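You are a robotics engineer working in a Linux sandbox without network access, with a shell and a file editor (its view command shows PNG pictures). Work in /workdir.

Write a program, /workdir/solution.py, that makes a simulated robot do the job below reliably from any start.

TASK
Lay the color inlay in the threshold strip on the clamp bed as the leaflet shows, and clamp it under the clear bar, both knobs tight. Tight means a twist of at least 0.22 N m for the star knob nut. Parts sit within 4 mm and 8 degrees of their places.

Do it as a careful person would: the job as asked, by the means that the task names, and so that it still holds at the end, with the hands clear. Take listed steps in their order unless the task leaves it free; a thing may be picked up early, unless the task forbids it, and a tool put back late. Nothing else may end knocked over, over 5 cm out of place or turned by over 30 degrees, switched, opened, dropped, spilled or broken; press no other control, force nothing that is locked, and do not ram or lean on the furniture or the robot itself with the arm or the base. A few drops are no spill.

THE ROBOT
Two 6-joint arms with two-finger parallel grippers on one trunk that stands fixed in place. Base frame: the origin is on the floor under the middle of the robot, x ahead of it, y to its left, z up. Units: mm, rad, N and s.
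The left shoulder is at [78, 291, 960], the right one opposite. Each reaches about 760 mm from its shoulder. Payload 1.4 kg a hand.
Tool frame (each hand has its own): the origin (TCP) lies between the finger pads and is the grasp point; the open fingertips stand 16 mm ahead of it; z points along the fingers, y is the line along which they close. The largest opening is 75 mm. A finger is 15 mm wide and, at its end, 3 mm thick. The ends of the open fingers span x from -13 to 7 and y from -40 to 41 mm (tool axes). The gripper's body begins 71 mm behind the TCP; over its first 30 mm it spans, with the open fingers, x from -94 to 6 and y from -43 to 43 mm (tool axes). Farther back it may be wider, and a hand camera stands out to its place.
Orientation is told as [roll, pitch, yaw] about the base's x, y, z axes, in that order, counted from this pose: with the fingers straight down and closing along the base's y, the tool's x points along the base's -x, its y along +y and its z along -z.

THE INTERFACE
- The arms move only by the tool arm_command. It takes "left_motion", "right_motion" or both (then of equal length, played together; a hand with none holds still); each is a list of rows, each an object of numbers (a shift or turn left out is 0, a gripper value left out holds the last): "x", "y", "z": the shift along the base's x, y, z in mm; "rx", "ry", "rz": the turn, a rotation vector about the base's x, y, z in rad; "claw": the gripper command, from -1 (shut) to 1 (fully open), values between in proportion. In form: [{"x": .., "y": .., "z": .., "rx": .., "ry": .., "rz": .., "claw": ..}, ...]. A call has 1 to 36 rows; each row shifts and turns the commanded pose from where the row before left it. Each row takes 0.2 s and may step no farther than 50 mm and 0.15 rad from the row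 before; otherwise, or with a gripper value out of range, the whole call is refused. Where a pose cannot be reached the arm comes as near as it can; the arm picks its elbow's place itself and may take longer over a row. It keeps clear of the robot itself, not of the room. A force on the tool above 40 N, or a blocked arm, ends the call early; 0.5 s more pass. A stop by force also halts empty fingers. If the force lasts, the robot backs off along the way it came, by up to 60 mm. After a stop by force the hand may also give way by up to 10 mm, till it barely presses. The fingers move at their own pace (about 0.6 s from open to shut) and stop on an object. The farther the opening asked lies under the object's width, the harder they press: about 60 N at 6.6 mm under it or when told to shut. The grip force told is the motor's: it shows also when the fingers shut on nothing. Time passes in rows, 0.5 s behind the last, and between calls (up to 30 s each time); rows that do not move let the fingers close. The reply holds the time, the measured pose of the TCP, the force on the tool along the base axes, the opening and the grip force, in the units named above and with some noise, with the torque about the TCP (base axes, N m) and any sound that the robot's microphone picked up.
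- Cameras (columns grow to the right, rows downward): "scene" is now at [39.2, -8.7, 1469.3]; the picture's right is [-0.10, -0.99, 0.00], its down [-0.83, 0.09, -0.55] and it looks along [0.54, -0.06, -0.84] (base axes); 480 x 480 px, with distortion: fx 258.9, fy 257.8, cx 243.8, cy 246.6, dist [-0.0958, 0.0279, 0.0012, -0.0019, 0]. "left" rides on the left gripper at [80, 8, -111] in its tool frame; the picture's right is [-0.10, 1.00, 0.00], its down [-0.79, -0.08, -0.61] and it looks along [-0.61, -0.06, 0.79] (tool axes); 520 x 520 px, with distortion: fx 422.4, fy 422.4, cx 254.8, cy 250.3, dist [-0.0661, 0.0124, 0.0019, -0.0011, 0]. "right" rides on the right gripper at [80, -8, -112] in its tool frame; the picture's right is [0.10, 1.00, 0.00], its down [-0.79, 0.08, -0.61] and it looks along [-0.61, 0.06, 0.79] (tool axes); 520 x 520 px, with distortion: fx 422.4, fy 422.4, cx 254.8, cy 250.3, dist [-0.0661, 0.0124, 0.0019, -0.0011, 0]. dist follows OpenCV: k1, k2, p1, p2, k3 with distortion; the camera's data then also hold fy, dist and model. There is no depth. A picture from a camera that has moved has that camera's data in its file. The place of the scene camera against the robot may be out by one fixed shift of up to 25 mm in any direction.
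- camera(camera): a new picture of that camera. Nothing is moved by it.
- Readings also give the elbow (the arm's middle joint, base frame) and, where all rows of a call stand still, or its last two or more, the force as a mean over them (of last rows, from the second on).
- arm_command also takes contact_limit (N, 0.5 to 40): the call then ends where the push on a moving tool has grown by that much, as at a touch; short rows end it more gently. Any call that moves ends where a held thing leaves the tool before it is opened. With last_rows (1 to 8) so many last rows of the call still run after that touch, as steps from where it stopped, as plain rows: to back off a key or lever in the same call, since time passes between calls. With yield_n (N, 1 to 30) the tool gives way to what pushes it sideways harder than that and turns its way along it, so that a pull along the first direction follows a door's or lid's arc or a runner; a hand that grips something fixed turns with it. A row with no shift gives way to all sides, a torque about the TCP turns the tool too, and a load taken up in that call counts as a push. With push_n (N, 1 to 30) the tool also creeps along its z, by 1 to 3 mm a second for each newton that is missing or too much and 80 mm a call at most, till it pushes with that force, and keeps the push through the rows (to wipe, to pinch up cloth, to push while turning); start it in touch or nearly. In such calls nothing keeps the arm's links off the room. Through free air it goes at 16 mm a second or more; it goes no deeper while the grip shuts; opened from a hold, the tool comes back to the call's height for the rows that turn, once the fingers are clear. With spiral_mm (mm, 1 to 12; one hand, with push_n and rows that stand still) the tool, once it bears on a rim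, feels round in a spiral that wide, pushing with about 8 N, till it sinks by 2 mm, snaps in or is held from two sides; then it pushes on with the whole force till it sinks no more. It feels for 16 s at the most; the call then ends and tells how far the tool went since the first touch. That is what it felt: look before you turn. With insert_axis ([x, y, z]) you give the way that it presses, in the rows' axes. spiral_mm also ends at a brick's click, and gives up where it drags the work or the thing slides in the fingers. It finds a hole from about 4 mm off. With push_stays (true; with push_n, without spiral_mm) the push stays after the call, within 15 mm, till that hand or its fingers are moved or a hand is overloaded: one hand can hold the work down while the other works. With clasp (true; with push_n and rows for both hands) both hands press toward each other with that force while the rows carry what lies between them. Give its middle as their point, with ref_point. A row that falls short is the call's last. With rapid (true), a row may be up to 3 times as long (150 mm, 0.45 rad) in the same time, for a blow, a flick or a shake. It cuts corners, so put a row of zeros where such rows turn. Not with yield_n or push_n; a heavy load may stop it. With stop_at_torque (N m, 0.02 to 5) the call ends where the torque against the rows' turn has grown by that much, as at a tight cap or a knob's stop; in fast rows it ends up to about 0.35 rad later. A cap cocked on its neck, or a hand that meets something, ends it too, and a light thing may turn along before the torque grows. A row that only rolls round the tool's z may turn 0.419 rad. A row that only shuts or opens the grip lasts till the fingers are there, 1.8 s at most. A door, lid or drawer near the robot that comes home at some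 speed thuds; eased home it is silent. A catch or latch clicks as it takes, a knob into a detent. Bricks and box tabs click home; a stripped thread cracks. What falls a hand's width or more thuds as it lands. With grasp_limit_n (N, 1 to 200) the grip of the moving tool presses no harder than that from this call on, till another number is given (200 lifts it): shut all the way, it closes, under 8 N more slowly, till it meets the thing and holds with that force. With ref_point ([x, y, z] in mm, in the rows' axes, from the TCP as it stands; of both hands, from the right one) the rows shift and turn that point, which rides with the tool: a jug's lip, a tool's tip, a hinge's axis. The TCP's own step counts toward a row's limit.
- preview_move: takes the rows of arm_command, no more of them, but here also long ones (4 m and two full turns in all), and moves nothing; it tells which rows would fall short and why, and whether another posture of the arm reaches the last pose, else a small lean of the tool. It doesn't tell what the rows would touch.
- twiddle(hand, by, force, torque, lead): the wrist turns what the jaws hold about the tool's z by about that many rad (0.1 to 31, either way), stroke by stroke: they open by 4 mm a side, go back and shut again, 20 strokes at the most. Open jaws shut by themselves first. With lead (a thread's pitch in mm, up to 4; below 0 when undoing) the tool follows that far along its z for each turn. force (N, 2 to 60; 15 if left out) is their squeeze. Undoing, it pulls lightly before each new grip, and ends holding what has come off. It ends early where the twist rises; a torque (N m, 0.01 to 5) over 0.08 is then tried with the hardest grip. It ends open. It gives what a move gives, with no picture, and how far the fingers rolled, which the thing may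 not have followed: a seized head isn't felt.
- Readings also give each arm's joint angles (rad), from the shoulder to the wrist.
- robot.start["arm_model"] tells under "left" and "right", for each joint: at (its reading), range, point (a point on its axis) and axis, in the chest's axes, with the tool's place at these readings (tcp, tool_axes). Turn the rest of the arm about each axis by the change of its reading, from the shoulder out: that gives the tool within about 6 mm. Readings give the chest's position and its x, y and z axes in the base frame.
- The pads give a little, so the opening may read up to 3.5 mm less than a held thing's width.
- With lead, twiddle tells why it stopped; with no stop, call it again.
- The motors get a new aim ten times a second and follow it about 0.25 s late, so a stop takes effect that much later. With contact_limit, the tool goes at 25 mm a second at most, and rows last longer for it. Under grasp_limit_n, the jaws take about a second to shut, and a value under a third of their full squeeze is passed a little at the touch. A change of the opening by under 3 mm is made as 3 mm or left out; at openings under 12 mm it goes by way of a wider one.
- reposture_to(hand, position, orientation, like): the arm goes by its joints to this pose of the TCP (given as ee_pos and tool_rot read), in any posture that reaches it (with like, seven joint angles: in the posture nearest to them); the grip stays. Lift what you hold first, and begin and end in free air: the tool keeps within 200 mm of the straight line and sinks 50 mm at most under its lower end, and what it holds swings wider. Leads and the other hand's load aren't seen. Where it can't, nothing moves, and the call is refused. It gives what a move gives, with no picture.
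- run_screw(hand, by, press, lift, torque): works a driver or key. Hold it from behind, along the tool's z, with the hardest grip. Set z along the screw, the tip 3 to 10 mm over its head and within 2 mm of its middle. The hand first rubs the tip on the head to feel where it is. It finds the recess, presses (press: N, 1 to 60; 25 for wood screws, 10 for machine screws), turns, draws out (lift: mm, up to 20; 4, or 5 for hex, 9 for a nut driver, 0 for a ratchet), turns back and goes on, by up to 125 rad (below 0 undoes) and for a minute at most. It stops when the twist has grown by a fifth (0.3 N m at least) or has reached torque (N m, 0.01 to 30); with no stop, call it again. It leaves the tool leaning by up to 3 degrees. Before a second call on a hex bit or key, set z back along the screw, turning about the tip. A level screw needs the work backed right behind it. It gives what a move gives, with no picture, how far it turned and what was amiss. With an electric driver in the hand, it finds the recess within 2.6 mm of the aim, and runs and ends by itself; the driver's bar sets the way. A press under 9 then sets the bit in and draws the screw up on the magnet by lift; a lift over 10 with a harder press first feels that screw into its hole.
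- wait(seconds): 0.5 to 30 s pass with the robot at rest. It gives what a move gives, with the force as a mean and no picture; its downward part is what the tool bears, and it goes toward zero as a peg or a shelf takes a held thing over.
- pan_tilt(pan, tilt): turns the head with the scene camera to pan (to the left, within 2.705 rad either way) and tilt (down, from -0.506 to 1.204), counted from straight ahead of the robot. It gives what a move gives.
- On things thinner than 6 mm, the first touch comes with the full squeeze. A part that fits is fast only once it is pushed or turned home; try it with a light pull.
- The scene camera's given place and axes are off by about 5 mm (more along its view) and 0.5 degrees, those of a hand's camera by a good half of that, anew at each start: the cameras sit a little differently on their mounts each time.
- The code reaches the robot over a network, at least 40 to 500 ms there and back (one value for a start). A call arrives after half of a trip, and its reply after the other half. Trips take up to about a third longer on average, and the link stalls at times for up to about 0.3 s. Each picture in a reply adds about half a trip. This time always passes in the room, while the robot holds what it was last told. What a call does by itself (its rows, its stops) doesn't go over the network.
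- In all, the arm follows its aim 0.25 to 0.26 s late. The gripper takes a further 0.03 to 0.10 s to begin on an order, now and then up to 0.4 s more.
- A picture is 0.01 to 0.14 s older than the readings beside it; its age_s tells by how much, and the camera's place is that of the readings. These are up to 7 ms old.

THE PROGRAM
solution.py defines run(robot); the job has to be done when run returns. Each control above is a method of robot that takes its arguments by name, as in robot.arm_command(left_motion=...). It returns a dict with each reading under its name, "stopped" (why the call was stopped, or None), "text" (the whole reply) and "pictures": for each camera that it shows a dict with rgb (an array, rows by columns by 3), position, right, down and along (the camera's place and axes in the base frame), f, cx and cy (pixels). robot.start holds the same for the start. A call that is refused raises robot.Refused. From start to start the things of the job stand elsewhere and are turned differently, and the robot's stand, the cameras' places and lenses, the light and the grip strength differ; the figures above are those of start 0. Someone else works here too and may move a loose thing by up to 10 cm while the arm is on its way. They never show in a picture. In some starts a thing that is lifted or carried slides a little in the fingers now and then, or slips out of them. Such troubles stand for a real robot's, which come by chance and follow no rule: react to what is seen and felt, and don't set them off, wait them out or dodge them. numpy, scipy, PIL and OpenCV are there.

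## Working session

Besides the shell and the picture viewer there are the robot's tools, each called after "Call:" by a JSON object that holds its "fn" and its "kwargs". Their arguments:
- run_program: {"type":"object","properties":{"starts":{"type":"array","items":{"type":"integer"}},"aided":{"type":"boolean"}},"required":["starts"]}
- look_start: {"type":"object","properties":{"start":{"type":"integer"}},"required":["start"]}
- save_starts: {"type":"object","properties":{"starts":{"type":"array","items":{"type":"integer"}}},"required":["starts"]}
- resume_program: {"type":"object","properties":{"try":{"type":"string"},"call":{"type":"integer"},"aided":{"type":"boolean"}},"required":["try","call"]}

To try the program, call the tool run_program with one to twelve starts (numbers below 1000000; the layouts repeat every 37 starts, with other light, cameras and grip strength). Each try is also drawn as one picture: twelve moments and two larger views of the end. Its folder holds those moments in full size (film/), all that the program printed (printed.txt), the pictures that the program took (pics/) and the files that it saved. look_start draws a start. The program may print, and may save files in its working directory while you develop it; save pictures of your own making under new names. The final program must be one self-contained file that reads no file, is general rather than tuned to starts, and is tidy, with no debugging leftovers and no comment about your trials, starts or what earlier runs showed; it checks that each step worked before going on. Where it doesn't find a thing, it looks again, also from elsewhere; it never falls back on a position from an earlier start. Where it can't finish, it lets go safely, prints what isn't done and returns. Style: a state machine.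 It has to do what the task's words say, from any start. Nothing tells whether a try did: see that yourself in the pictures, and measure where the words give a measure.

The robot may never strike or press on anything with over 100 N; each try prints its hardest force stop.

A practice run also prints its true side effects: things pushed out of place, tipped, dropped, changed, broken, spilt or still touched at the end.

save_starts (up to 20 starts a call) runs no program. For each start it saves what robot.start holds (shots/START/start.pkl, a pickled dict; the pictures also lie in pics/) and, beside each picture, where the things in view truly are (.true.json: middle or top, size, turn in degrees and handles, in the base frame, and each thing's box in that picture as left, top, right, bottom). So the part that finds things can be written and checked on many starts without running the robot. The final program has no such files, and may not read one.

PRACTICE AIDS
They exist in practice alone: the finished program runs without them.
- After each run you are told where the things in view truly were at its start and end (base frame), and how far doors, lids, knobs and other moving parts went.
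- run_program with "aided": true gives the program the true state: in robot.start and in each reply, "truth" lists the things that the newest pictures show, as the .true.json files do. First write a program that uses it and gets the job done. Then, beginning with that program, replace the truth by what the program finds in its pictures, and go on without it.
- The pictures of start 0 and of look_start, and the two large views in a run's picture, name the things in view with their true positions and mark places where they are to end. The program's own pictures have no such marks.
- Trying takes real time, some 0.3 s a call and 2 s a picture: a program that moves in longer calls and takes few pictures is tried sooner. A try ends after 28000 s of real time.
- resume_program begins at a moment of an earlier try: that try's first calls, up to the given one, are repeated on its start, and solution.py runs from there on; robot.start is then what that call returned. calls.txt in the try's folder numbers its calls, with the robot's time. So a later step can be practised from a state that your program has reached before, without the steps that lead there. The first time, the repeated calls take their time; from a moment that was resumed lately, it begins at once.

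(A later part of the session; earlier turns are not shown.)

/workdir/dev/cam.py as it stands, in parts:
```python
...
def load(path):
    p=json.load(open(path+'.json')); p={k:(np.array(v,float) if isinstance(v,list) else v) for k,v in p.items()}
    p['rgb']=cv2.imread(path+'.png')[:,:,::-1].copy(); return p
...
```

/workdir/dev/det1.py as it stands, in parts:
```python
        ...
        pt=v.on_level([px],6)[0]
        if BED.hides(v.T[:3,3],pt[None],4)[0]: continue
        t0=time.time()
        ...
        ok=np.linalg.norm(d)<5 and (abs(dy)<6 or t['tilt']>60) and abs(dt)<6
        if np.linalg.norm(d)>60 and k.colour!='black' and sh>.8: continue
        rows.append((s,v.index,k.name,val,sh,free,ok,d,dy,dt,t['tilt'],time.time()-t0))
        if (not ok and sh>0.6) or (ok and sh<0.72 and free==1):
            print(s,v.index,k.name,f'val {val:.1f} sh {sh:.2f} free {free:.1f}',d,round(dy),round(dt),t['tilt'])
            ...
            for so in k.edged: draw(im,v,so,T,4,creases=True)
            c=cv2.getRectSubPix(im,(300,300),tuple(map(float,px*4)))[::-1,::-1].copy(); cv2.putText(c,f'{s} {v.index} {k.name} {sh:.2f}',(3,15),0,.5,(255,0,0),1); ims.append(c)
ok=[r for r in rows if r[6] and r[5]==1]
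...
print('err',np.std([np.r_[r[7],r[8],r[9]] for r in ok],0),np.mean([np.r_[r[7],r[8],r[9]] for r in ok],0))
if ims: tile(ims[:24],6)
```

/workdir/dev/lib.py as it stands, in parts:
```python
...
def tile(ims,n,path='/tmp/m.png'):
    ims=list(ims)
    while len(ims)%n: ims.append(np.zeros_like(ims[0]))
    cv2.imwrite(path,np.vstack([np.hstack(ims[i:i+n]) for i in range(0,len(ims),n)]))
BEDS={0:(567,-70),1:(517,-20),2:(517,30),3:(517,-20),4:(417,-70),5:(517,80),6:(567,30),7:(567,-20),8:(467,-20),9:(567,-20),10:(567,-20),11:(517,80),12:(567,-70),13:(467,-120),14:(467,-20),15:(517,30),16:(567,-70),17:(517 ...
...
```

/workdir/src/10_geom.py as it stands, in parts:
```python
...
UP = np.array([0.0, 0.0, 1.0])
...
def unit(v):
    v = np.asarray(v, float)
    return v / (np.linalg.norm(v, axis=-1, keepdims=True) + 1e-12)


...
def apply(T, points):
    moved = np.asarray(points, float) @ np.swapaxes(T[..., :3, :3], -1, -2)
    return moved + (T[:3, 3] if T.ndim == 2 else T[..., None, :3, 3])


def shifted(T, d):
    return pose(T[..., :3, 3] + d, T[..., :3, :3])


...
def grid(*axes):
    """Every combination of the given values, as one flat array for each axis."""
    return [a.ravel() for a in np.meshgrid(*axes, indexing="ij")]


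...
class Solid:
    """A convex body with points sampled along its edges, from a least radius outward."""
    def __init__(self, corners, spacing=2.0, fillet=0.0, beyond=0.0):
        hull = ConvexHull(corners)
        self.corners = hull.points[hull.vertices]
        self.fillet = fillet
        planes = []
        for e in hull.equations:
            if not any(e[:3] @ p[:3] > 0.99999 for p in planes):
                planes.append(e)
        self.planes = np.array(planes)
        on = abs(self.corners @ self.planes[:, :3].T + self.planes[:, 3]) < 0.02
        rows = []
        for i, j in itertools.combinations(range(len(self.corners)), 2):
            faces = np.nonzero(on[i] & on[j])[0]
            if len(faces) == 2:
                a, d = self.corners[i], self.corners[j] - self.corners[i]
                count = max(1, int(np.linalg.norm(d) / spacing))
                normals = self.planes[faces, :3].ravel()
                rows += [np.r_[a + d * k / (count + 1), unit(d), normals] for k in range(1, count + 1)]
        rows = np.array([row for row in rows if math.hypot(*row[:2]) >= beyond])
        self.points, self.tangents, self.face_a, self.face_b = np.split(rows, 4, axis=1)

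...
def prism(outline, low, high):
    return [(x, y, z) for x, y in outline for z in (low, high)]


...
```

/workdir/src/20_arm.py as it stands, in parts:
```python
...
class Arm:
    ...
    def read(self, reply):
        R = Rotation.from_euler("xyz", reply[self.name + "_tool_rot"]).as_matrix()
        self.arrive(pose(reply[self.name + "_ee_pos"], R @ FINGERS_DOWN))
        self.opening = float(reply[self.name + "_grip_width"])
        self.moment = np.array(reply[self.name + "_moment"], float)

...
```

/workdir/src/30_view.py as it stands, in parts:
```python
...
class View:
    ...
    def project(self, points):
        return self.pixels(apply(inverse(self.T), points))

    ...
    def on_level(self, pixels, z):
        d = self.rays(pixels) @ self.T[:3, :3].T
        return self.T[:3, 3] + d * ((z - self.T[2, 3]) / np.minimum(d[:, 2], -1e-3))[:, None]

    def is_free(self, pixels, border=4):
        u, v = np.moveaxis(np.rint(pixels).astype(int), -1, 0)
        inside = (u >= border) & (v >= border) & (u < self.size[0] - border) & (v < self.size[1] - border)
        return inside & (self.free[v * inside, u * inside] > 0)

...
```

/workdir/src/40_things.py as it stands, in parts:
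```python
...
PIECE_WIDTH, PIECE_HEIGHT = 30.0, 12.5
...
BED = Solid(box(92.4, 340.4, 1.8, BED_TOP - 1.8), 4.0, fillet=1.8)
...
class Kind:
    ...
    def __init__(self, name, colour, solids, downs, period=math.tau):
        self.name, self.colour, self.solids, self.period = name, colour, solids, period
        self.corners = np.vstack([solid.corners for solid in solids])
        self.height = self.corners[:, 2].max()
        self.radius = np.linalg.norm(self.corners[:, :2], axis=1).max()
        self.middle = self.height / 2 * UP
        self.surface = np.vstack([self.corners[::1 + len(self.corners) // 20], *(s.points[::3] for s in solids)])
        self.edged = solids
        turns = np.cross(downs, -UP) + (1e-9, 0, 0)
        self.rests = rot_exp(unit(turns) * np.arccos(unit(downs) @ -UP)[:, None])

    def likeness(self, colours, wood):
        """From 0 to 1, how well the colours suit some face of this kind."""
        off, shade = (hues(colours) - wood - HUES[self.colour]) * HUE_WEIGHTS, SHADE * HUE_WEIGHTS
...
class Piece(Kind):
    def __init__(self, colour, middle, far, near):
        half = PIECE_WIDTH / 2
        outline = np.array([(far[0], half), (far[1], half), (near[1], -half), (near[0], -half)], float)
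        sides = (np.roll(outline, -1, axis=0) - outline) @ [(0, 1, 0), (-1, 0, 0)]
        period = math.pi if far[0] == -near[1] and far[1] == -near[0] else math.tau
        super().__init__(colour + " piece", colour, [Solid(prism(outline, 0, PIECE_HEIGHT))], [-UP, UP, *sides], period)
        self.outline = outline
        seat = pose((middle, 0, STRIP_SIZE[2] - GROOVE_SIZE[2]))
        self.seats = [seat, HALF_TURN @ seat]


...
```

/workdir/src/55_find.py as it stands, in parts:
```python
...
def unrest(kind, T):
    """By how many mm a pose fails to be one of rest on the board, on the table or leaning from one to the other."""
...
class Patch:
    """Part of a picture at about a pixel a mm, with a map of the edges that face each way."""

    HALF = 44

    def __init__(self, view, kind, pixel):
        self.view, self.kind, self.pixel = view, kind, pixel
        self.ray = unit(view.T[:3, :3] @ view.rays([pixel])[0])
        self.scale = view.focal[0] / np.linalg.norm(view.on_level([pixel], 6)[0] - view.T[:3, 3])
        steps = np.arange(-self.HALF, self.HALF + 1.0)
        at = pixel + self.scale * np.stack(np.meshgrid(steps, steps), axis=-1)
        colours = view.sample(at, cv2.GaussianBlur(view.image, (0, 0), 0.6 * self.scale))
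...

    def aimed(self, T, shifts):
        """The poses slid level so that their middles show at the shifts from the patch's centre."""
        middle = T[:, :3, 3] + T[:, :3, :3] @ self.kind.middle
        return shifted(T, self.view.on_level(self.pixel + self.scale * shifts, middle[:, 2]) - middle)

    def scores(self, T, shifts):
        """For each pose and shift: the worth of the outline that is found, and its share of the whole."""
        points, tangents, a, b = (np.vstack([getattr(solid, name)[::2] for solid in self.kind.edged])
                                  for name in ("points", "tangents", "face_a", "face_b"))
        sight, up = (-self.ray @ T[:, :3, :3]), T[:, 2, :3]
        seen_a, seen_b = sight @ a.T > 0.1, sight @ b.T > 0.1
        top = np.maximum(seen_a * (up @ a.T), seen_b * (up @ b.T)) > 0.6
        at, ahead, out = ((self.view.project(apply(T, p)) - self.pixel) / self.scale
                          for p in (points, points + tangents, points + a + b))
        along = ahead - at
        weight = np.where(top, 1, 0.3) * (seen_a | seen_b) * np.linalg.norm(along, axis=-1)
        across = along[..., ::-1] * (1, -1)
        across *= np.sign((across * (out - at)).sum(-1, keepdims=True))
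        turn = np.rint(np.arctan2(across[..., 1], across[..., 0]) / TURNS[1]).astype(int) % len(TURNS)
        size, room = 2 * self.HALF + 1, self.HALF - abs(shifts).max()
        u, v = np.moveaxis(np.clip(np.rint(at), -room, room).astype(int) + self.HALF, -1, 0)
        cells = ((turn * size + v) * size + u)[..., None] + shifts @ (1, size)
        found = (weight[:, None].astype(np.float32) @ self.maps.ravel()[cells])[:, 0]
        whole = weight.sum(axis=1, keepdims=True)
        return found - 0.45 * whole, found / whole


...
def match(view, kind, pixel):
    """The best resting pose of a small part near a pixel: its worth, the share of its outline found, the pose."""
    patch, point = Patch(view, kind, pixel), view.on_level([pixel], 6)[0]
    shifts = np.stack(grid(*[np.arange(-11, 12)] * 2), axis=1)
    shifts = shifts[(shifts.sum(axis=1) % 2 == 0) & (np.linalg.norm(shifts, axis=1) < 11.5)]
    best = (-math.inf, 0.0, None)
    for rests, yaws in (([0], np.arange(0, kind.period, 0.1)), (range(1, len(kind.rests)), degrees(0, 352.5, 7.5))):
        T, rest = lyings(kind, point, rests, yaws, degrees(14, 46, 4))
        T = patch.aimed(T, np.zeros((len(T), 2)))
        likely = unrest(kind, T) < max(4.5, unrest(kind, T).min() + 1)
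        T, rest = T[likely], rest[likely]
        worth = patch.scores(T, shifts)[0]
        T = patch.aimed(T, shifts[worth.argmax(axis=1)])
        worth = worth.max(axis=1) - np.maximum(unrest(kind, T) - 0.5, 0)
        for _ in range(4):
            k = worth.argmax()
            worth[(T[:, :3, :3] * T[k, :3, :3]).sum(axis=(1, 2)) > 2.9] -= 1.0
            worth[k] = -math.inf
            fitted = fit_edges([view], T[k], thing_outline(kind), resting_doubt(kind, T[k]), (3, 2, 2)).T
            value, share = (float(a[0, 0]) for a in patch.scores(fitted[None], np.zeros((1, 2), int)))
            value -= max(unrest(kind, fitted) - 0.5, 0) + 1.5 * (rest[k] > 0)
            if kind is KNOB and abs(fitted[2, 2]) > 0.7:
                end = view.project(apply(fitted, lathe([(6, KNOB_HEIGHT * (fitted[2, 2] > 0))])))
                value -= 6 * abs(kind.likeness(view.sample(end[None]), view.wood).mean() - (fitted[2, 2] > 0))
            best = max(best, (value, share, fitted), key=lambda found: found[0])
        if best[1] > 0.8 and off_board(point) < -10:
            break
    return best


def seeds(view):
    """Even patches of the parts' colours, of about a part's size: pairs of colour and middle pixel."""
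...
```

View /tmp/m.png

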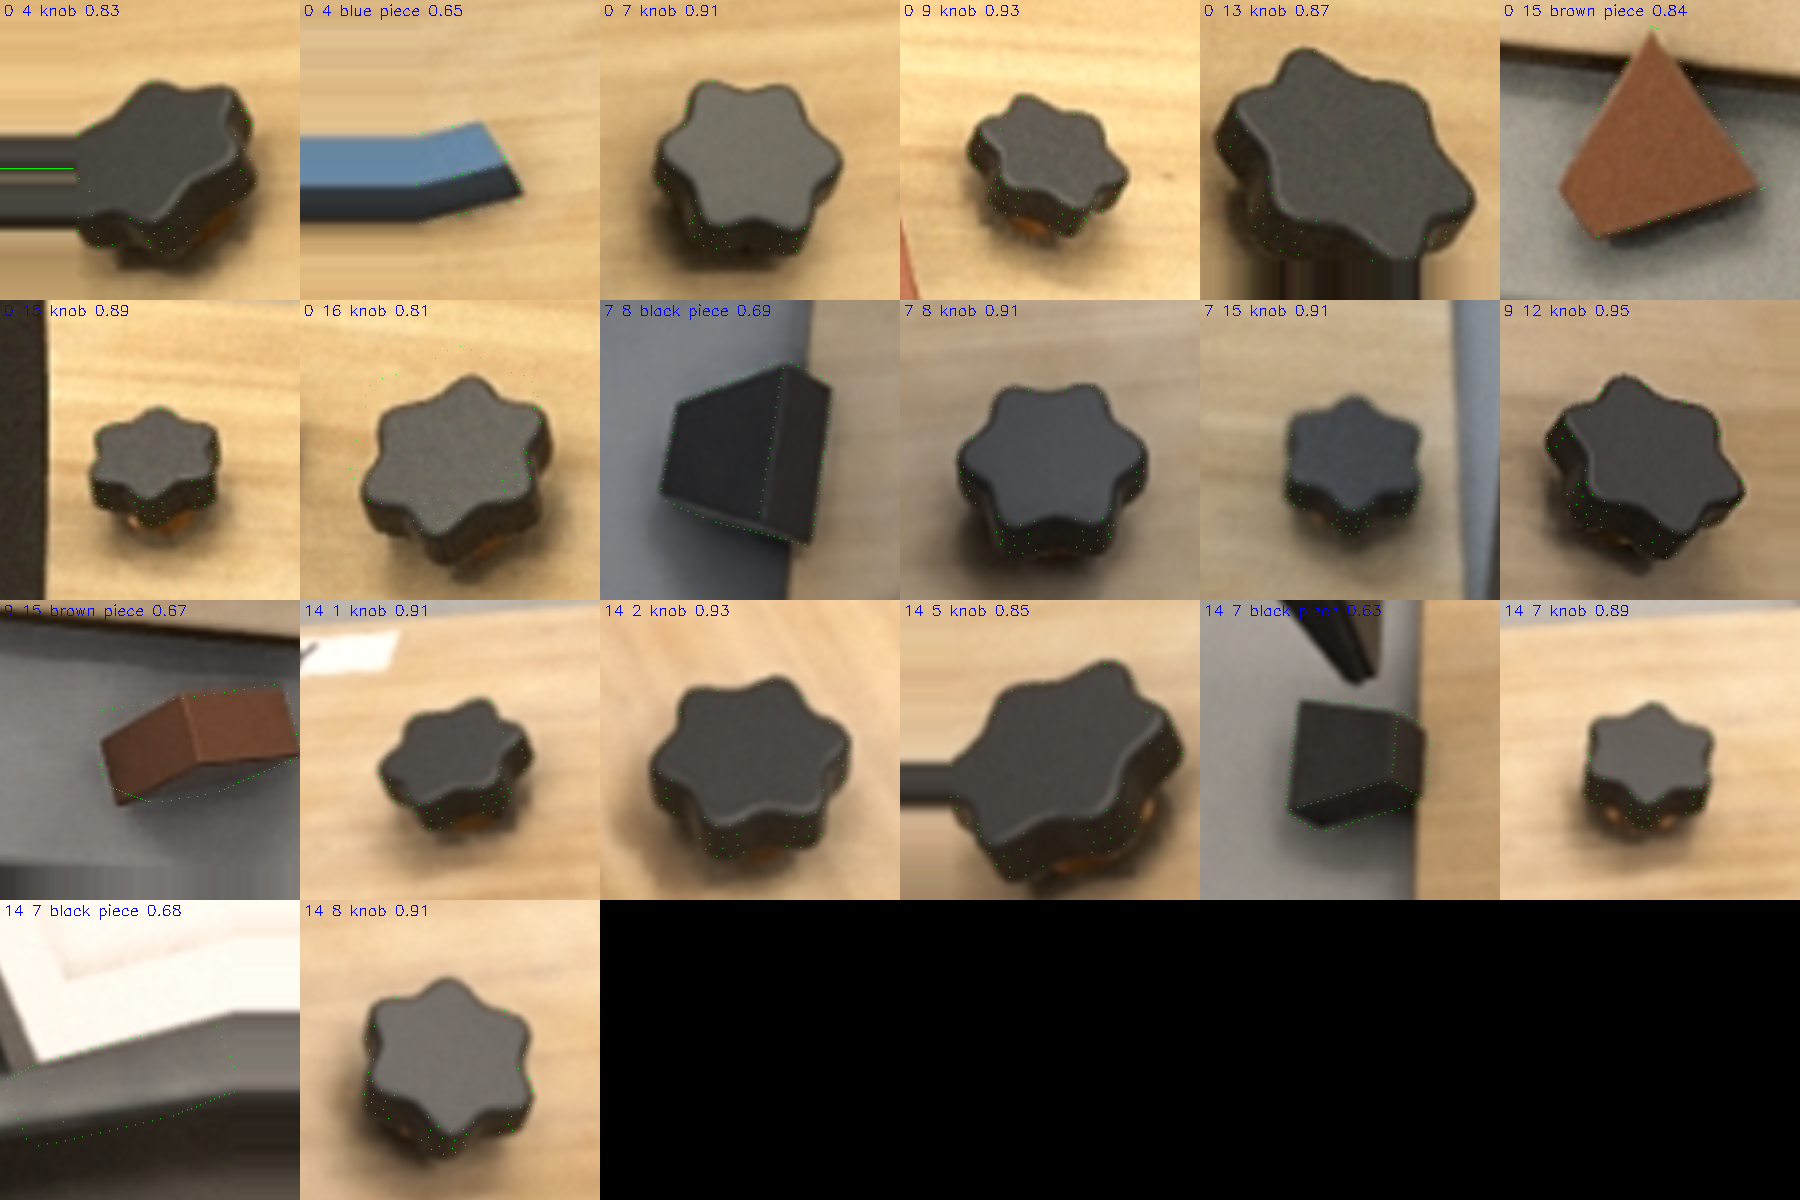

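```bash
cd /workdir && python3 - <<'E'
p='src/55_find.py'; s=open(p).read()
s=s.replace('''    def aimed(self, T, shifts):
        """The poses slid level so that their middles show at the shifts from the patch's centre."""
        middle = T[:, :3, 3] + T[:, :3, :3] @ self.kind.middle
        return shifted(T, self.view.on_level(self.pixel + self.scale * shifts, middle[:, 2]) - middle)
''','''    def aimed(self, T, rest, shifts):
        """The poses slid level so that their crowns show at the shifts from the patch's centre."""
        crown = apply(T, self.kind.crowns[rest][:, None])[:, 0]
        return shifted(T, self.view.on_level(self.pixel + self.scale * shifts, crown[:, 2]) - crown)
''')
s=s.replace("patch.aimed(T, np.zeros","patch.aimed(T, rest, np.zeros").replace("patch.aimed(T, shifts[","patch.aimed(T, rest, shifts[")
s=s.replace("HALF = 44","HALF = 50")
s=s.replace('''        weight = np.where(top, 1, 0.3) * (seen_a | seen_b) * np.linalg.norm(along, axis=-1)
''','''        weight = np.where(top, 1, 0.3) * (seen_a | seen_b) * np.linalg.norm(along, axis=-1)
        weight *= np.where(seen_a & seen_b, np.clip(abs(up @ (a - b).T), 0.4, 1) ** 2, 1)
''')
s=s.replace("found / whole","found / (whole + 1e-6)")
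s=s.replace('''    shifts = np.stack(grid(*[np.arange(-11, 12)] * 2), axis=1)
    shifts = shifts[(shifts.sum(axis=1) % 2 == 0) & (np.linalg.norm(shifts, axis=1) < 11.5)]
''','''    shifts = np.stack(grid(*[np.arange(-14, 15)] * 2), axis=1)
    shifts = shifts[(shifts.sum(axis=1) % 2 == 0) & (np.linalg.norm(shifts, axis=1) < 14.5)]
''')
s=s.replace("likely = unrest(kind, T) < max(4.5, unrest(kind, T).min() + 1)","misses = unrest(kind, T)\n        likely = misses < max(4.5, misses.min() + 1)")
open(p,'w').write(s)
p='src/40_things.py'; s=open(p).read()
s=s.replace('''np.arccos(unit(downs) @ -UP)[:, None])
''','''np.arccos(unit(downs) @ -UP)[:, None])
        ups = self.rests[:, 2]
        self.crowns = self.middle + 0.9 * ups * (ups @ (self.corners - self.middle).T).max(axis=1, keepdims=True)
''')
open(p,'w').write(s)
p='dev/det1.py'; s=open(p).read()
s=s.replace("(not ok and sh>0.6)","(not ok and sh>0.65)").replace("sh<0.72 and","sh<0.76 and").replace("if BED.hides","if not v.is_free(px+np.array([[0,0],[12,0],[-12,0],[0,12],[0,-12]])).all() or BED.hides")
open(p,'w').write(s)
E
(time python3 dev/det1.py "(0,2,5,6,7)") > /tmp/a.txt 2>&1 &
sed 's#tile(ims\[:24\],6)#tile(ims[:24],6,"/tmp/m2.png")#' dev/det1.py > /tmp/det1b.py; python3 /tmp/det1b.py "(9,12,14,17,18)"; wait; cat /tmp/a.txt; python3 -c "
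import cv2,numpy as np
cv2.imwrite('/tmp/m.png',np.vstack([cv2.imread('/tmp/m.png'),cv2.imread('/tmp/m2.png')]))"
```

```text
9 4 knob val 1.5 sh 0.72 free 1.0 [-60.1 219.5  -3. ] 23 108 0
9 7 knob val 2.1 sh 0.76 free 1.0 [-49.3  98.6  -3.5] -23 105 0
9 7 knob val 1.9 sh 0.78 free 1.0 [-49.2  50.4  -3.4] -23 104 0
9 12 knob val 0.8 sh 0.67 free 1.0 [-61.1 218.6  -3.5] 27 105 0
9 15 brown piece val 5.2 sh 0.66 free 1.0 [-3.3  4.5  4. ] 176 0 90
9 15 brown piece val 5.9 sh 0.69 free 1.0 [-3.3  4.5  4. ] 176 0 90
9 15 knob val 0.9 sh 0.75 free 1.0 [ -58.  -145.5   -4.1] 22 98 0
9 15 knob val 1.2 sh 0.74 free 0.9 [-57.2 100.   -3.5] 24 105 0
9 15 knob val 0.7 sh 0.69 free 1.0 [ -66.5 -116.3   -7.6] 24 66 0
9 15 knob val 0.5 sh 0.70 free 1.0 [-58.2  -1.6  -4.2] 23 98 0
9 15 knob val 0.3 sh 0.75 free 1.0 [-56.8 -52.   -3.4] 24 104 0
9 15 knob val 1.7 sh 0.75 free 1.0 [-59.  -42.9  -3.3] 24 104 0
9 15 knob val 1.3 sh 0.69 free 1.0 [-59.1  44.4  -3.4] 24 104 0
12 4 pink piece val 19.4 sh 0.95 free 1.0 [-1.4 -5.4  0.2] -2 0 0
12 4 pink piece val 17.5 sh 0.94 free 1.0 [-2.  -4.9  0.2] -1 0 0
12 7 knob val 1.3 sh 0.71 free 1.0 [-73.8  84.4  -3.4] 29 104 0
12 15 knob val 0.2 sh 0.76 free 1.0 [-129.5   65.9   -3.4] 17 104 0
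14 1 knob val 10.1 sh 0.95 free 1.0 [10.   5.3  0.6] 1 180 0
14 5 knob val 9.9 sh 0.89 free 1.0 [8.2 5.5 0.6] -1 180 0
14 7 knob val 1.7 sh 0.72 free 1.0 [-164.3  169.1   -8.1] 20 52 0
14 7 knob val 0.3 sh 0.76 free 1.0 [-232.5  123.4   -3.3] -16 104 0
14 7 knob val 2.6 sh 0.79 free 1.0 [-235.   -32.6   -3.3] -16 104 0
14 7 black piece val 6.2 sh 0.69 free 0.9 [-151.  -255.8    3. ] -142 62 28
14 8 knob val 1.8 sh 0.84 free 1.0 [ 5.2 -2.4  0.5] -1 0 0
14 12 knob val 2.4 sh 0.74 free 0.9 [-21.5  62.7  -3.4] 8 104 0
14 12 knob val 1.6 sh 0.70 free 1.0 [-21.3 116.8  -3.4] 8 104 0
14 12 knob val 2.4 sh 0.79 free 1.0 [-21.4 172.2  -3.5] 9 104 0
14 15 knob val 1.8 sh 0.78 free 1.0 [-20.8 -46.9  -3.3] 8 103 0
17 4 knob val 0.8 sh 0.69 free 1.0 [-137.4 -188.8   -2.7] 11 112 0
17 7 knob val 1.0 sh 0.66 free 1.0 [-140.7  -53.9   -6.3] 10 78 0
17 7 knob val 0.1 sh 0.67 free 1.0 [-132.7 -142.3   -3.2] 6 104 0
17 7 knob val 0.2 sh 0.73 free 1.0 [-131.8 -119.2   -3.5] 11 104 0
17 15 knob val 0.3 sh 0.69 free 1.0 [-145.   287.9    8.7] 23 -76 180
17 15 knob val 0.4 sh 0.76 free 1.0 [-144.8  154.9    8.5] 22 -75 180
17 15 knob val 1.7 sh 0.75 free 1.0 [-146.8  169.4    8.7] 22 -76 180
17 15 knob val 0.4 sh 0.66 free 1.0 [-146.2  239.1    8.7] 19 -77 180
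17 15 knob val 0.2 sh 0.69 free 1.0 [-144.8  276.4    8.7] 22 -76 180
18 4 knob val 1.3 sh 0.77 free 1.0 [-186.3 -109.2   -3.4] -29 104 0
18 4 knob val 2.2 sh 0.71 free 0.8 [-189.1  -50.9   -3.5] -22 98 0
18 4 knob val 1.2 sh 0.66 free 1.0 [-214.4 -154.4   -5.6] -27 90 0
18 7 black piece val 10.5 sh 0.83 free 1.0 [ 57.3 569.3   0.2] 143 0 0
18 8 knob val 2.1 sh 0.89 free 1.0 [ 2.  -1.   0.5] -6 0 0
18 8 black piece val 13.7 sh 0.90 free 1.0 [ 57.8 569.2   0.2] 143 0 0
18 12 knob val 1.0 sh 0.66 free 1.0 [-43.9 216.   -2.3] -13 128 0
18 12 knob val 1.3 sh 0.67 free 1.0 [-48.3 240.2  -5.6] -12 90 0
18 12 knob val 0.9 sh 0.67 free 1.0 [-41.9 171.   -3.1] -12 103 0
18 13 blue piece val 5.6 sh 0.62 free 1.0 [0.7 0.1 0.3] -1 0 0
18 15 knob val 0.2 sh 0.76 free 1.0 [-36.6  76.7  -3.4] -12 104 0
220 69 share [78.  81.  89.7] val [ 3.5 11.  14.4] time 0.18251896554773503
err [1.  1.7 0.1 0.9 0.7] [-1.  -0.   0.2 -0.1 -0.1]
0 7 black piece val 10.0 sh 0.76 free 1.0 [-1.   0.7  0.2] 1 0 0
0 7 knob val 1.5 sh 0.71 free 1.0 [-47.3  56.3  -3.7] 11 105 0
0 9 knob val 10.3 sh 0.94 free 1.0 [ 8.8 -5.5  0.6] 0 180 0
0 13 knob val 10.3 sh 0.89 free 0.9 [ 7.2 -4.9  0.6] 1 180 0
0 15 brown piece val 11.6 sh 0.82 free 1.0 [-1.3 -3.5  0.4] 0 -10 28
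0 15 knob val 9.2 sh 0.94 free 1.0 [11.8  2.7  0.6] -1 180 0
2 4 knob val 7.5 sh 0.84 free 0.9 [6.2 2.8 0.6] 0 180 0
2 4 knob val 1.1 sh 0.75 free 1.0 [ -86.4 -149.7   -2.7] 22 112 0
2 4 knob val 0.9 sh 0.65 free 1.0 [ -90.8 -242.4   -4.5] 11 89 0
2 4 knob val 1.0 sh 0.70 free 1.0 [-173.3  114.1   -2.7] -12 112 0
2 7 knob val 0.8 sh 0.75 free 1.0 [-82.4  66.4  -4. ] 23 98 0
2 9 knob val 10.4 sh 0.93 free 1.0 [ 7.8 -4.8  0.6] -2 180 0
2 12 black piece val 8.2 sh 0.73 free 1.0 [ 0.6  2.9 -1.7] -1 -9 32
2 12 knob val 9.8 sh 0.92 free 1.0 [ 9.7 -3.3  0.6] 1 180 0
2 12 knob val 0.5 sh 0.65 free 1.0 [-178.   217.9   -5.2] -3 86 0
2 12 knob val 1.2 sh 0.76 free 1.0 [ -86.9 -236.9   -3.2] 22 109 0
2 12 knob val 2.1 sh 0.80 free 1.0 [-173.7   47.6   -2.6] -12 112 0
2 12 knob val 1.2 sh 0.74 free 1.0 [-173.5   72.1   -2.7] -12 112 0
2 12 knob val 1.3 sh 0.69 free 1.0 [-179.3  170.3   -5.6] -13 90 0
2 12 knob val 1.0 sh 0.66 free 1.0 [-179.4  117.1   -5.6] -13 90 0
2 15 black piece val 9.3 sh 0.75 free 1.0 [-2.4 -4.8 -1.2] 1 -10 32
2 15 knob val 6.5 sh 0.90 free 1.0 [7.6 1.5 0.6] 1 180 0
5 4 knob val 2.0 sh 0.71 free 0.9 [-205.3  -99.4   -3.4] -15 104 0
5 4 knob val 1.0 sh 0.76 free 1.0 [-203.1 -166.7   -3.5] -15 104 0
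5 8 knob val 0.8 sh 0.75 free 0.8 [-47.9  76.2  -8.1] 16 52 0
5 9 black piece val 10.5 sh 0.74 free 1.0 [-1.8 -1.2  0.2] -3 0 0
5 15 knob val 8.2 sh 0.95 free 1.0 [11.3  0.9  0.6] 0 180 0
5 15 knob val 1.4 sh 0.73 free 1.0 [-250.   118.3   -3.4] 5 105 0
5 15 knob val 0.4 sh 0.75 free 1.0 [-248.7   19.5   -3.4] 2 104 0
5 15 knob val 0.4 sh 0.73 free 1.0 [-248.8   38.5   -3.4] 2 104 0
5 16 brown piece val 9.1 sh 0.72 free 1.0 [-0.3 -0.6  0.2] 0 0 0
6 4 knob val 1.6 sh 0.66 free 0.9 [-265.8  -84.7   -5.6] 12 90 0
6 7 knob val 1.7 sh 0.70 free 1.0 [-266.1   11.5   -4.4] -4 84 0
6 8 knob val 1.9 sh 0.89 free 1.0 [ 7.5 -1.2  0.5] -3 0 0
6 15 knob val 4.8 sh 0.85 free 1.0 [ 6.8 -4.1  0.6] 0 180 0
6 15 black piece val 8.0 sh 0.70 free 1.0 [-1.9 -3.4  0.3] -1 0 0
6 15 knob val 1.3 sh 0.69 free 1.0 [-87.5 237.2   9.5] -21 111 0
7 8 black piece val 8.3 sh 0.76 free 1.0 [-2.2 -0.7  2. ] -1 6 33
7 8 knob val 2.2 sh 0.92 free 1.0 [ 5.9 -0.   0.5] -2 0 0
7 15 knob val 1.7 sh 0.74 free 1.0 [-192.7   27.8   -3.3] -21 105 0
7 15 knob val 1.1 sh 0.75 free 1.0 [-189.2  117.2   -4.2] 29 98 0
7 15 black piece val 8.9 sh 0.74 free 1.0 [-0.3 -0.6  0.2] 0 0 0
204 79 share [73.1 79.6 90.4] val [ 2.3  9.9 14.5] time 0.16742748255823173
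err [1.1 1.5 0.2 1.  0.7] [-0.7  0.1  0.2  0.1 -0.1]

real	0m43.634s
user	0m37.715s
sys	0m4.480s
```

View /tmp/m.png

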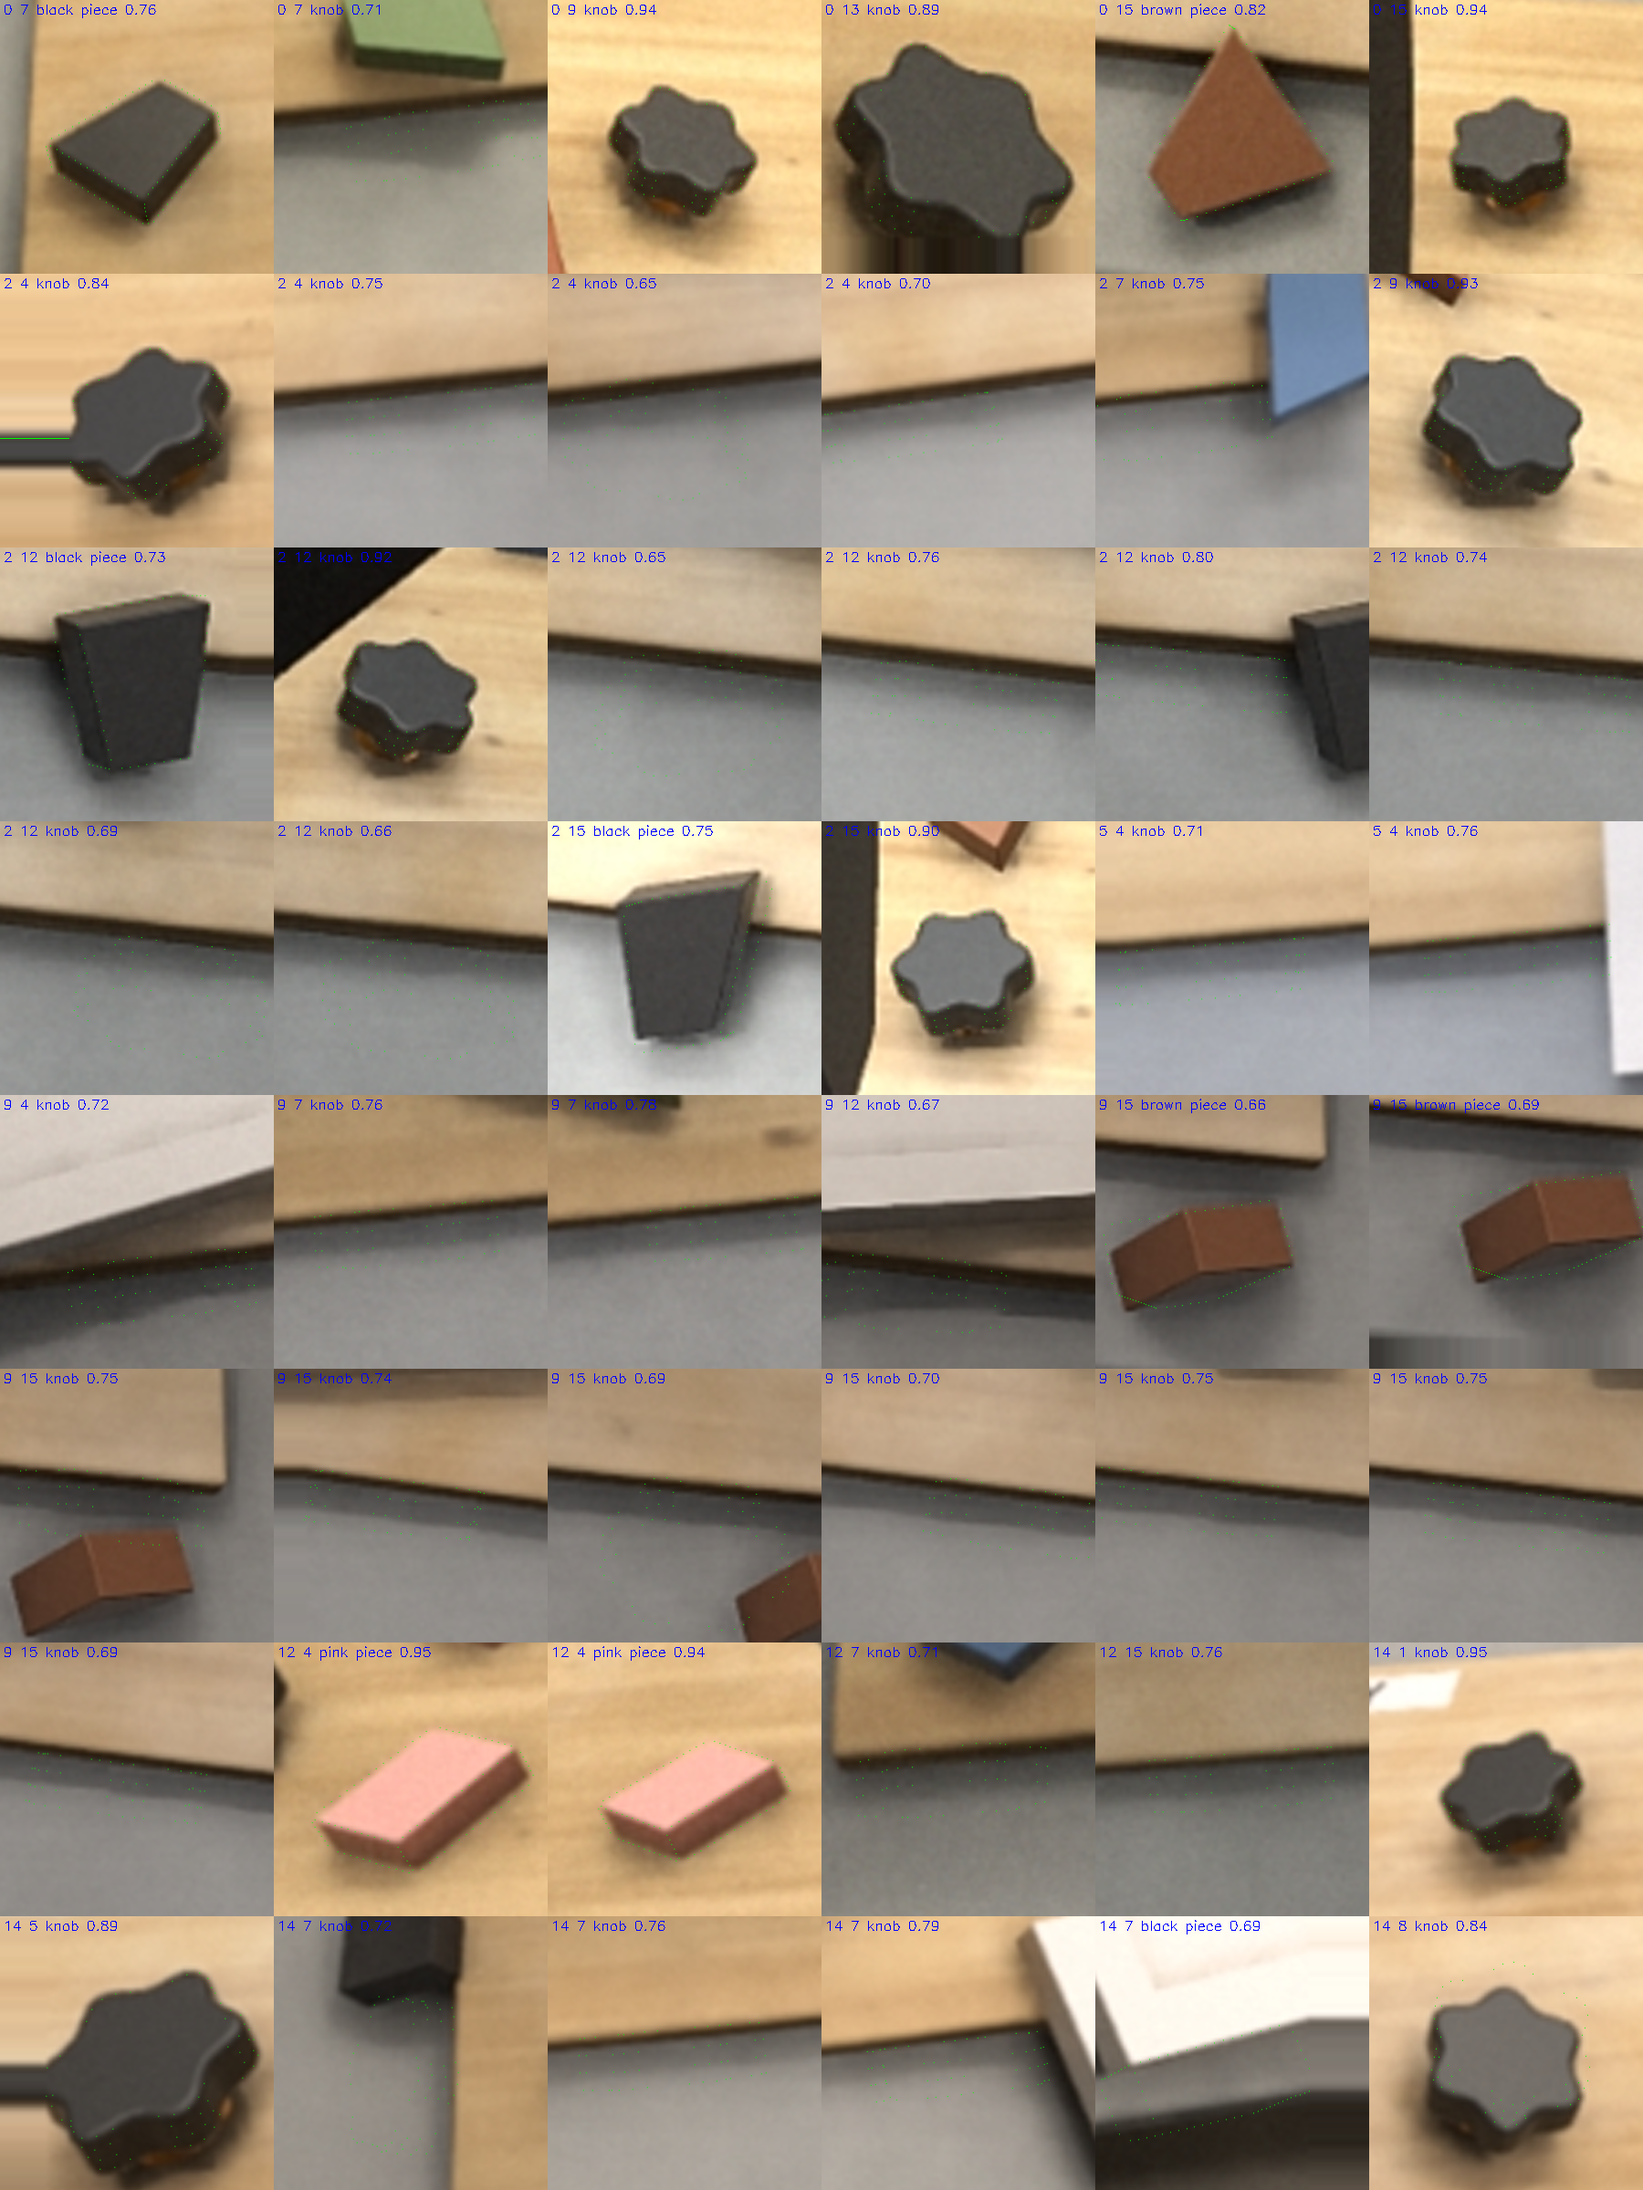

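```bash
cd /workdir && python3 - <<'E'
p='src/10_geom.py'; s=open(p).read()
s=s.replace('''                rows += [np.r_[a + d * k / (count + 1), unit(d), normals] for k in range(1, count + 1)]''','''                rows += [np.r_[a + d * k / (count + 1), unit(d), normals, np.linalg.norm(d) / count]
                         for k in range(1, count + 1)]''')
s=s.replace("self.points, self.tangents, self.face_a, self.face_b = np.split(rows, 4, axis=1)","self.points, self.tangents, self.face_a, self.face_b, self.lengths = np.split(rows, [3, 6, 9, 12], axis=1)")
open(p,'w').write(s)
p='src/40_things.py'; s=open(p).read()
s=s.replace("[Solid(prism(outline, 0, PIECE_HEIGHT))]","[Solid(prism(outline, 0, PIECE_HEIGHT), 3.0)]").replace("s.points[::3]","s.points[::2]")
open(p,'w').write(s)
p='src/55_find.py'; s=open(p).read()
a=s.index("        points, tangents, a, b = ("); b=s.index("        across = along[..., ::-1]")
s=s[:a]+'''        points, tangents, a, b, lengths = (np.vstack([getattr(solid, name) for solid in self.kind.edged])
                                           for name in ("points", "tangents", "face_a", "face_b", "lengths"))
        sight, up = -self.ray @ T[:, :3, :3], T[:, 2, :3]
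        seen_a, seen_b = sight @ a.T > 0.1, sight @ b.T > 0.1
        at, ahead, out = ((self.view.project(apply(T, p)) - self.pixel) / self.scale
                          for p in (points, points + tangents, points + a + b))
        along = ahead - at
        weight = (seen_a | seen_b) * np.linalg.norm(along, axis=-1) * lengths[:, 0] / 4
        weight *= np.where(np.minimum(up @ a.T, up @ b.T) < -0.7, 0.4, 1)
        weight *= np.where(seen_a & seen_b, np.clip(abs(up @ (a - b).T), 0.3, 1) ** 2, 1)
'''+s[b:]
open(p,'w').write(s)
p='dev/det1.py'; s=open(p).read()
s=s.replace("if (not ok and sh>0.65) or (ok and sh<0.76 and free==1):","if (not ok and val>5) or (ok and (sh<0.7 or val<7) and free==1):")
s=s.replace("k.colour!='black' and sh>.8","sh>.8 and val>9")
s=s.replace("(300,300),tuple(map(float,px*4)))[::-1,::-1].copy()","(300,300),tuple(map(float,px*4)))[::-1,::-1].copy()")
s=s.replace("if ims: tile(ims[:24],6)","if ims: tile([cv2.resize(i,(220,220),interpolation=cv2.INTER_AREA) for i in ims[:12]],6,sys.argv[2])")
open(p,'w').write(s)
E
python3 dev/det1.py "(0,2,5,6,7)" /tmp/m1.png > /tmp/a.txt 2>&1 &
python3 dev/det1.py "(9,12,14,17,18)" /tmp/m2.png | tail -22; wait; tail -22 /tmp/a.txt
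```

```text
9 12 knob val 12.5 sh 0.77 free 1.0 [-2.   4.7  0.5] 1 0 0
9 15 brown piece val 6.0 sh 0.75 free 1.0 [-0.8 -0.7  0.1] 2 0 90
12 4 pink piece val 20.5 sh 0.91 free 1.0 [-1.4 -5.6  0.2] 0 0 0
12 4 pink piece val 19.5 sh 0.92 free 1.0 [-2.  -4.8  0.2] -2 0 0
14 7 black piece val 6.5 sh 0.69 free 0.8 [-150.  -264.8   -3.6] 95 62 28
17 12 black piece val 11.4 sh 0.73 free 0.8 [-1.3  4.9  0.2] -2 0 0
18 13 blue piece val 5.6 sh 0.64 free 1.0 [-2.9  2.7  6.1] -10 18 0
218 81 share [77.1 80.7 88.2] val [11.2 12.4 15.5] time 0.15723014096601293
err [0.9 1.7 0.1 1.  0.6] [-1.1 -0.   0.3  0.2 -0.1]
0 4 knob val 8.5 sh 0.67 free 0.8 [-3.  -6.1  0.5] 0 0 0
0 15 brown piece val 13.0 sh 0.87 free 1.0 [-1.3 -3.5  0.4] -1 -10 28
2 4 knob val 9.6 sh 0.71 free 0.9 [-2.8 -4.6  0.5] -1 0 0
2 12 black piece val 8.0 sh 0.66 free 1.0 [ 0.1  3.3 -0.7] 0 -6 32
2 15 black piece val 9.4 sh 0.72 free 1.0 [-2.4 -4.8 -1.2] 1 -10 32
6 7 pink piece val 13.1 sh 0.88 free 1.0 [ 0.4  1.9 -2.2] 2 -7 33
6 15 black piece val 7.7 sh 0.66 free 1.0 [-1.4 -2.2  0.2] -1 0 0
7 8 black piece val 6.8 sh 0.67 free 1.0 [-0.5  0.1 -0.2] -1 -2 33
204 93 share [70.4 76.3 88.4] val [ 8.6 10.9 15.6] time 0.1506765648430469
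err [0.7 1.5 0.1 1.1 0.6] [-1.   0.1  0.3 -0.  -0.1]
```

```bash
cd /workdir
python3 - <<'E'
exec(open('dev/lib.py').read())
rows=[]
for s in range(20):
    seen={}
    for cam in ('scene','left','right'):
        for t in json.load(open(f'shots/{s}/pics/000_{cam}.true.json'))['things']:
            seen[(t['name'],tuple(t['centre']))]=t
    n=0
    for t in seen.values():
        if 'piece' in t['name'] or 'knob' in t['name']:
            c=np.array(t['centre']); r=min(np.hypot(c[0]-60,c[1]-300),np.hypot(c[0]-60,c[1]+300)); n+=1
            rows.append((round(r),s,t['name'].split()[0],(c-[*BEDS[s],752]).astype(int).tolist(),t['yaw'],t['tilt']))
rows.sort(reverse=True)
print(len(rows)); print(*rows[:12],sep='\n'); print('near',*rows[-4:],sep='\n')
print('odd',*[r for r in rows if r[5]>37 or (r[2]=='star' and r[5]>0)],sep='\n')
print('rear lean',*[r for r in rows if r[5]>5 and r[3][0]>110],sep='\n')
print('leaning',sum(r[5]>5 for r in rows),'table',sum(r[3][2]<-3 for r in rows))
E
```

```text
235
(607, 3, 'brown', [146, -214, 2], 70.0, 37)
(601, 16, 'green', [82, 253, 6], 103.0, 0)
(600, 9, 'pink', [93, 335, 6], -128.0, 0)
(599, 15, 'brown', [132, -223, 6], 57.0, 0)
(596, 6, 'green', [87, -277, 6], 117.0, 0)
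(593, 0, 'pink', [77, 267, 6], -41.0, 0)
(592, 16, 'brown', [82, -289, 6], -116.0, 0)
(592, 16, 'blue', [83, 325, 6], 48.0, 0)
(591, 18, 'blue', [155, -196, -6], 180.0, 0)
(589, 7, 'black', [82, -271, 6], -127.0, 0)
(587, 6, 'star', [79, 305, 11], -101.0, 0)
(584, 17, 'blue', [122, -254, 6], -55.0, 0)
near
(244, 13, 'pink', [-168, 370, 6], 106.0, 0)
(238, 8, 'green', [-182, -202, 3], 130.0, 26)
(218, 8, 'star', [-189, -275, 0], 136.0, 5)
(192, 4, 'blue', [-165, 366, 6], 8.0, 0)
odd
(469, 6, 'black', [-62, 418, 3], 33.0, 90)
(446, 17, 'star', [-31, -463, -1], -52.0, 180)
(340, 10, 'blue', [-186, -391, 0], 38.0, 44)
(326, 9, 'brown', [-195, -375, -1], 107.0, 90)
(284, 15, 'brown', [-188, -238, 0], 43.0, 42)
(218, 8, 'star', [-189, -275, 0], 136.0, 5)
rear lean
(607, 3, 'brown', [146, -214, 2], 70.0, 37)
leaning 23 table 16
```

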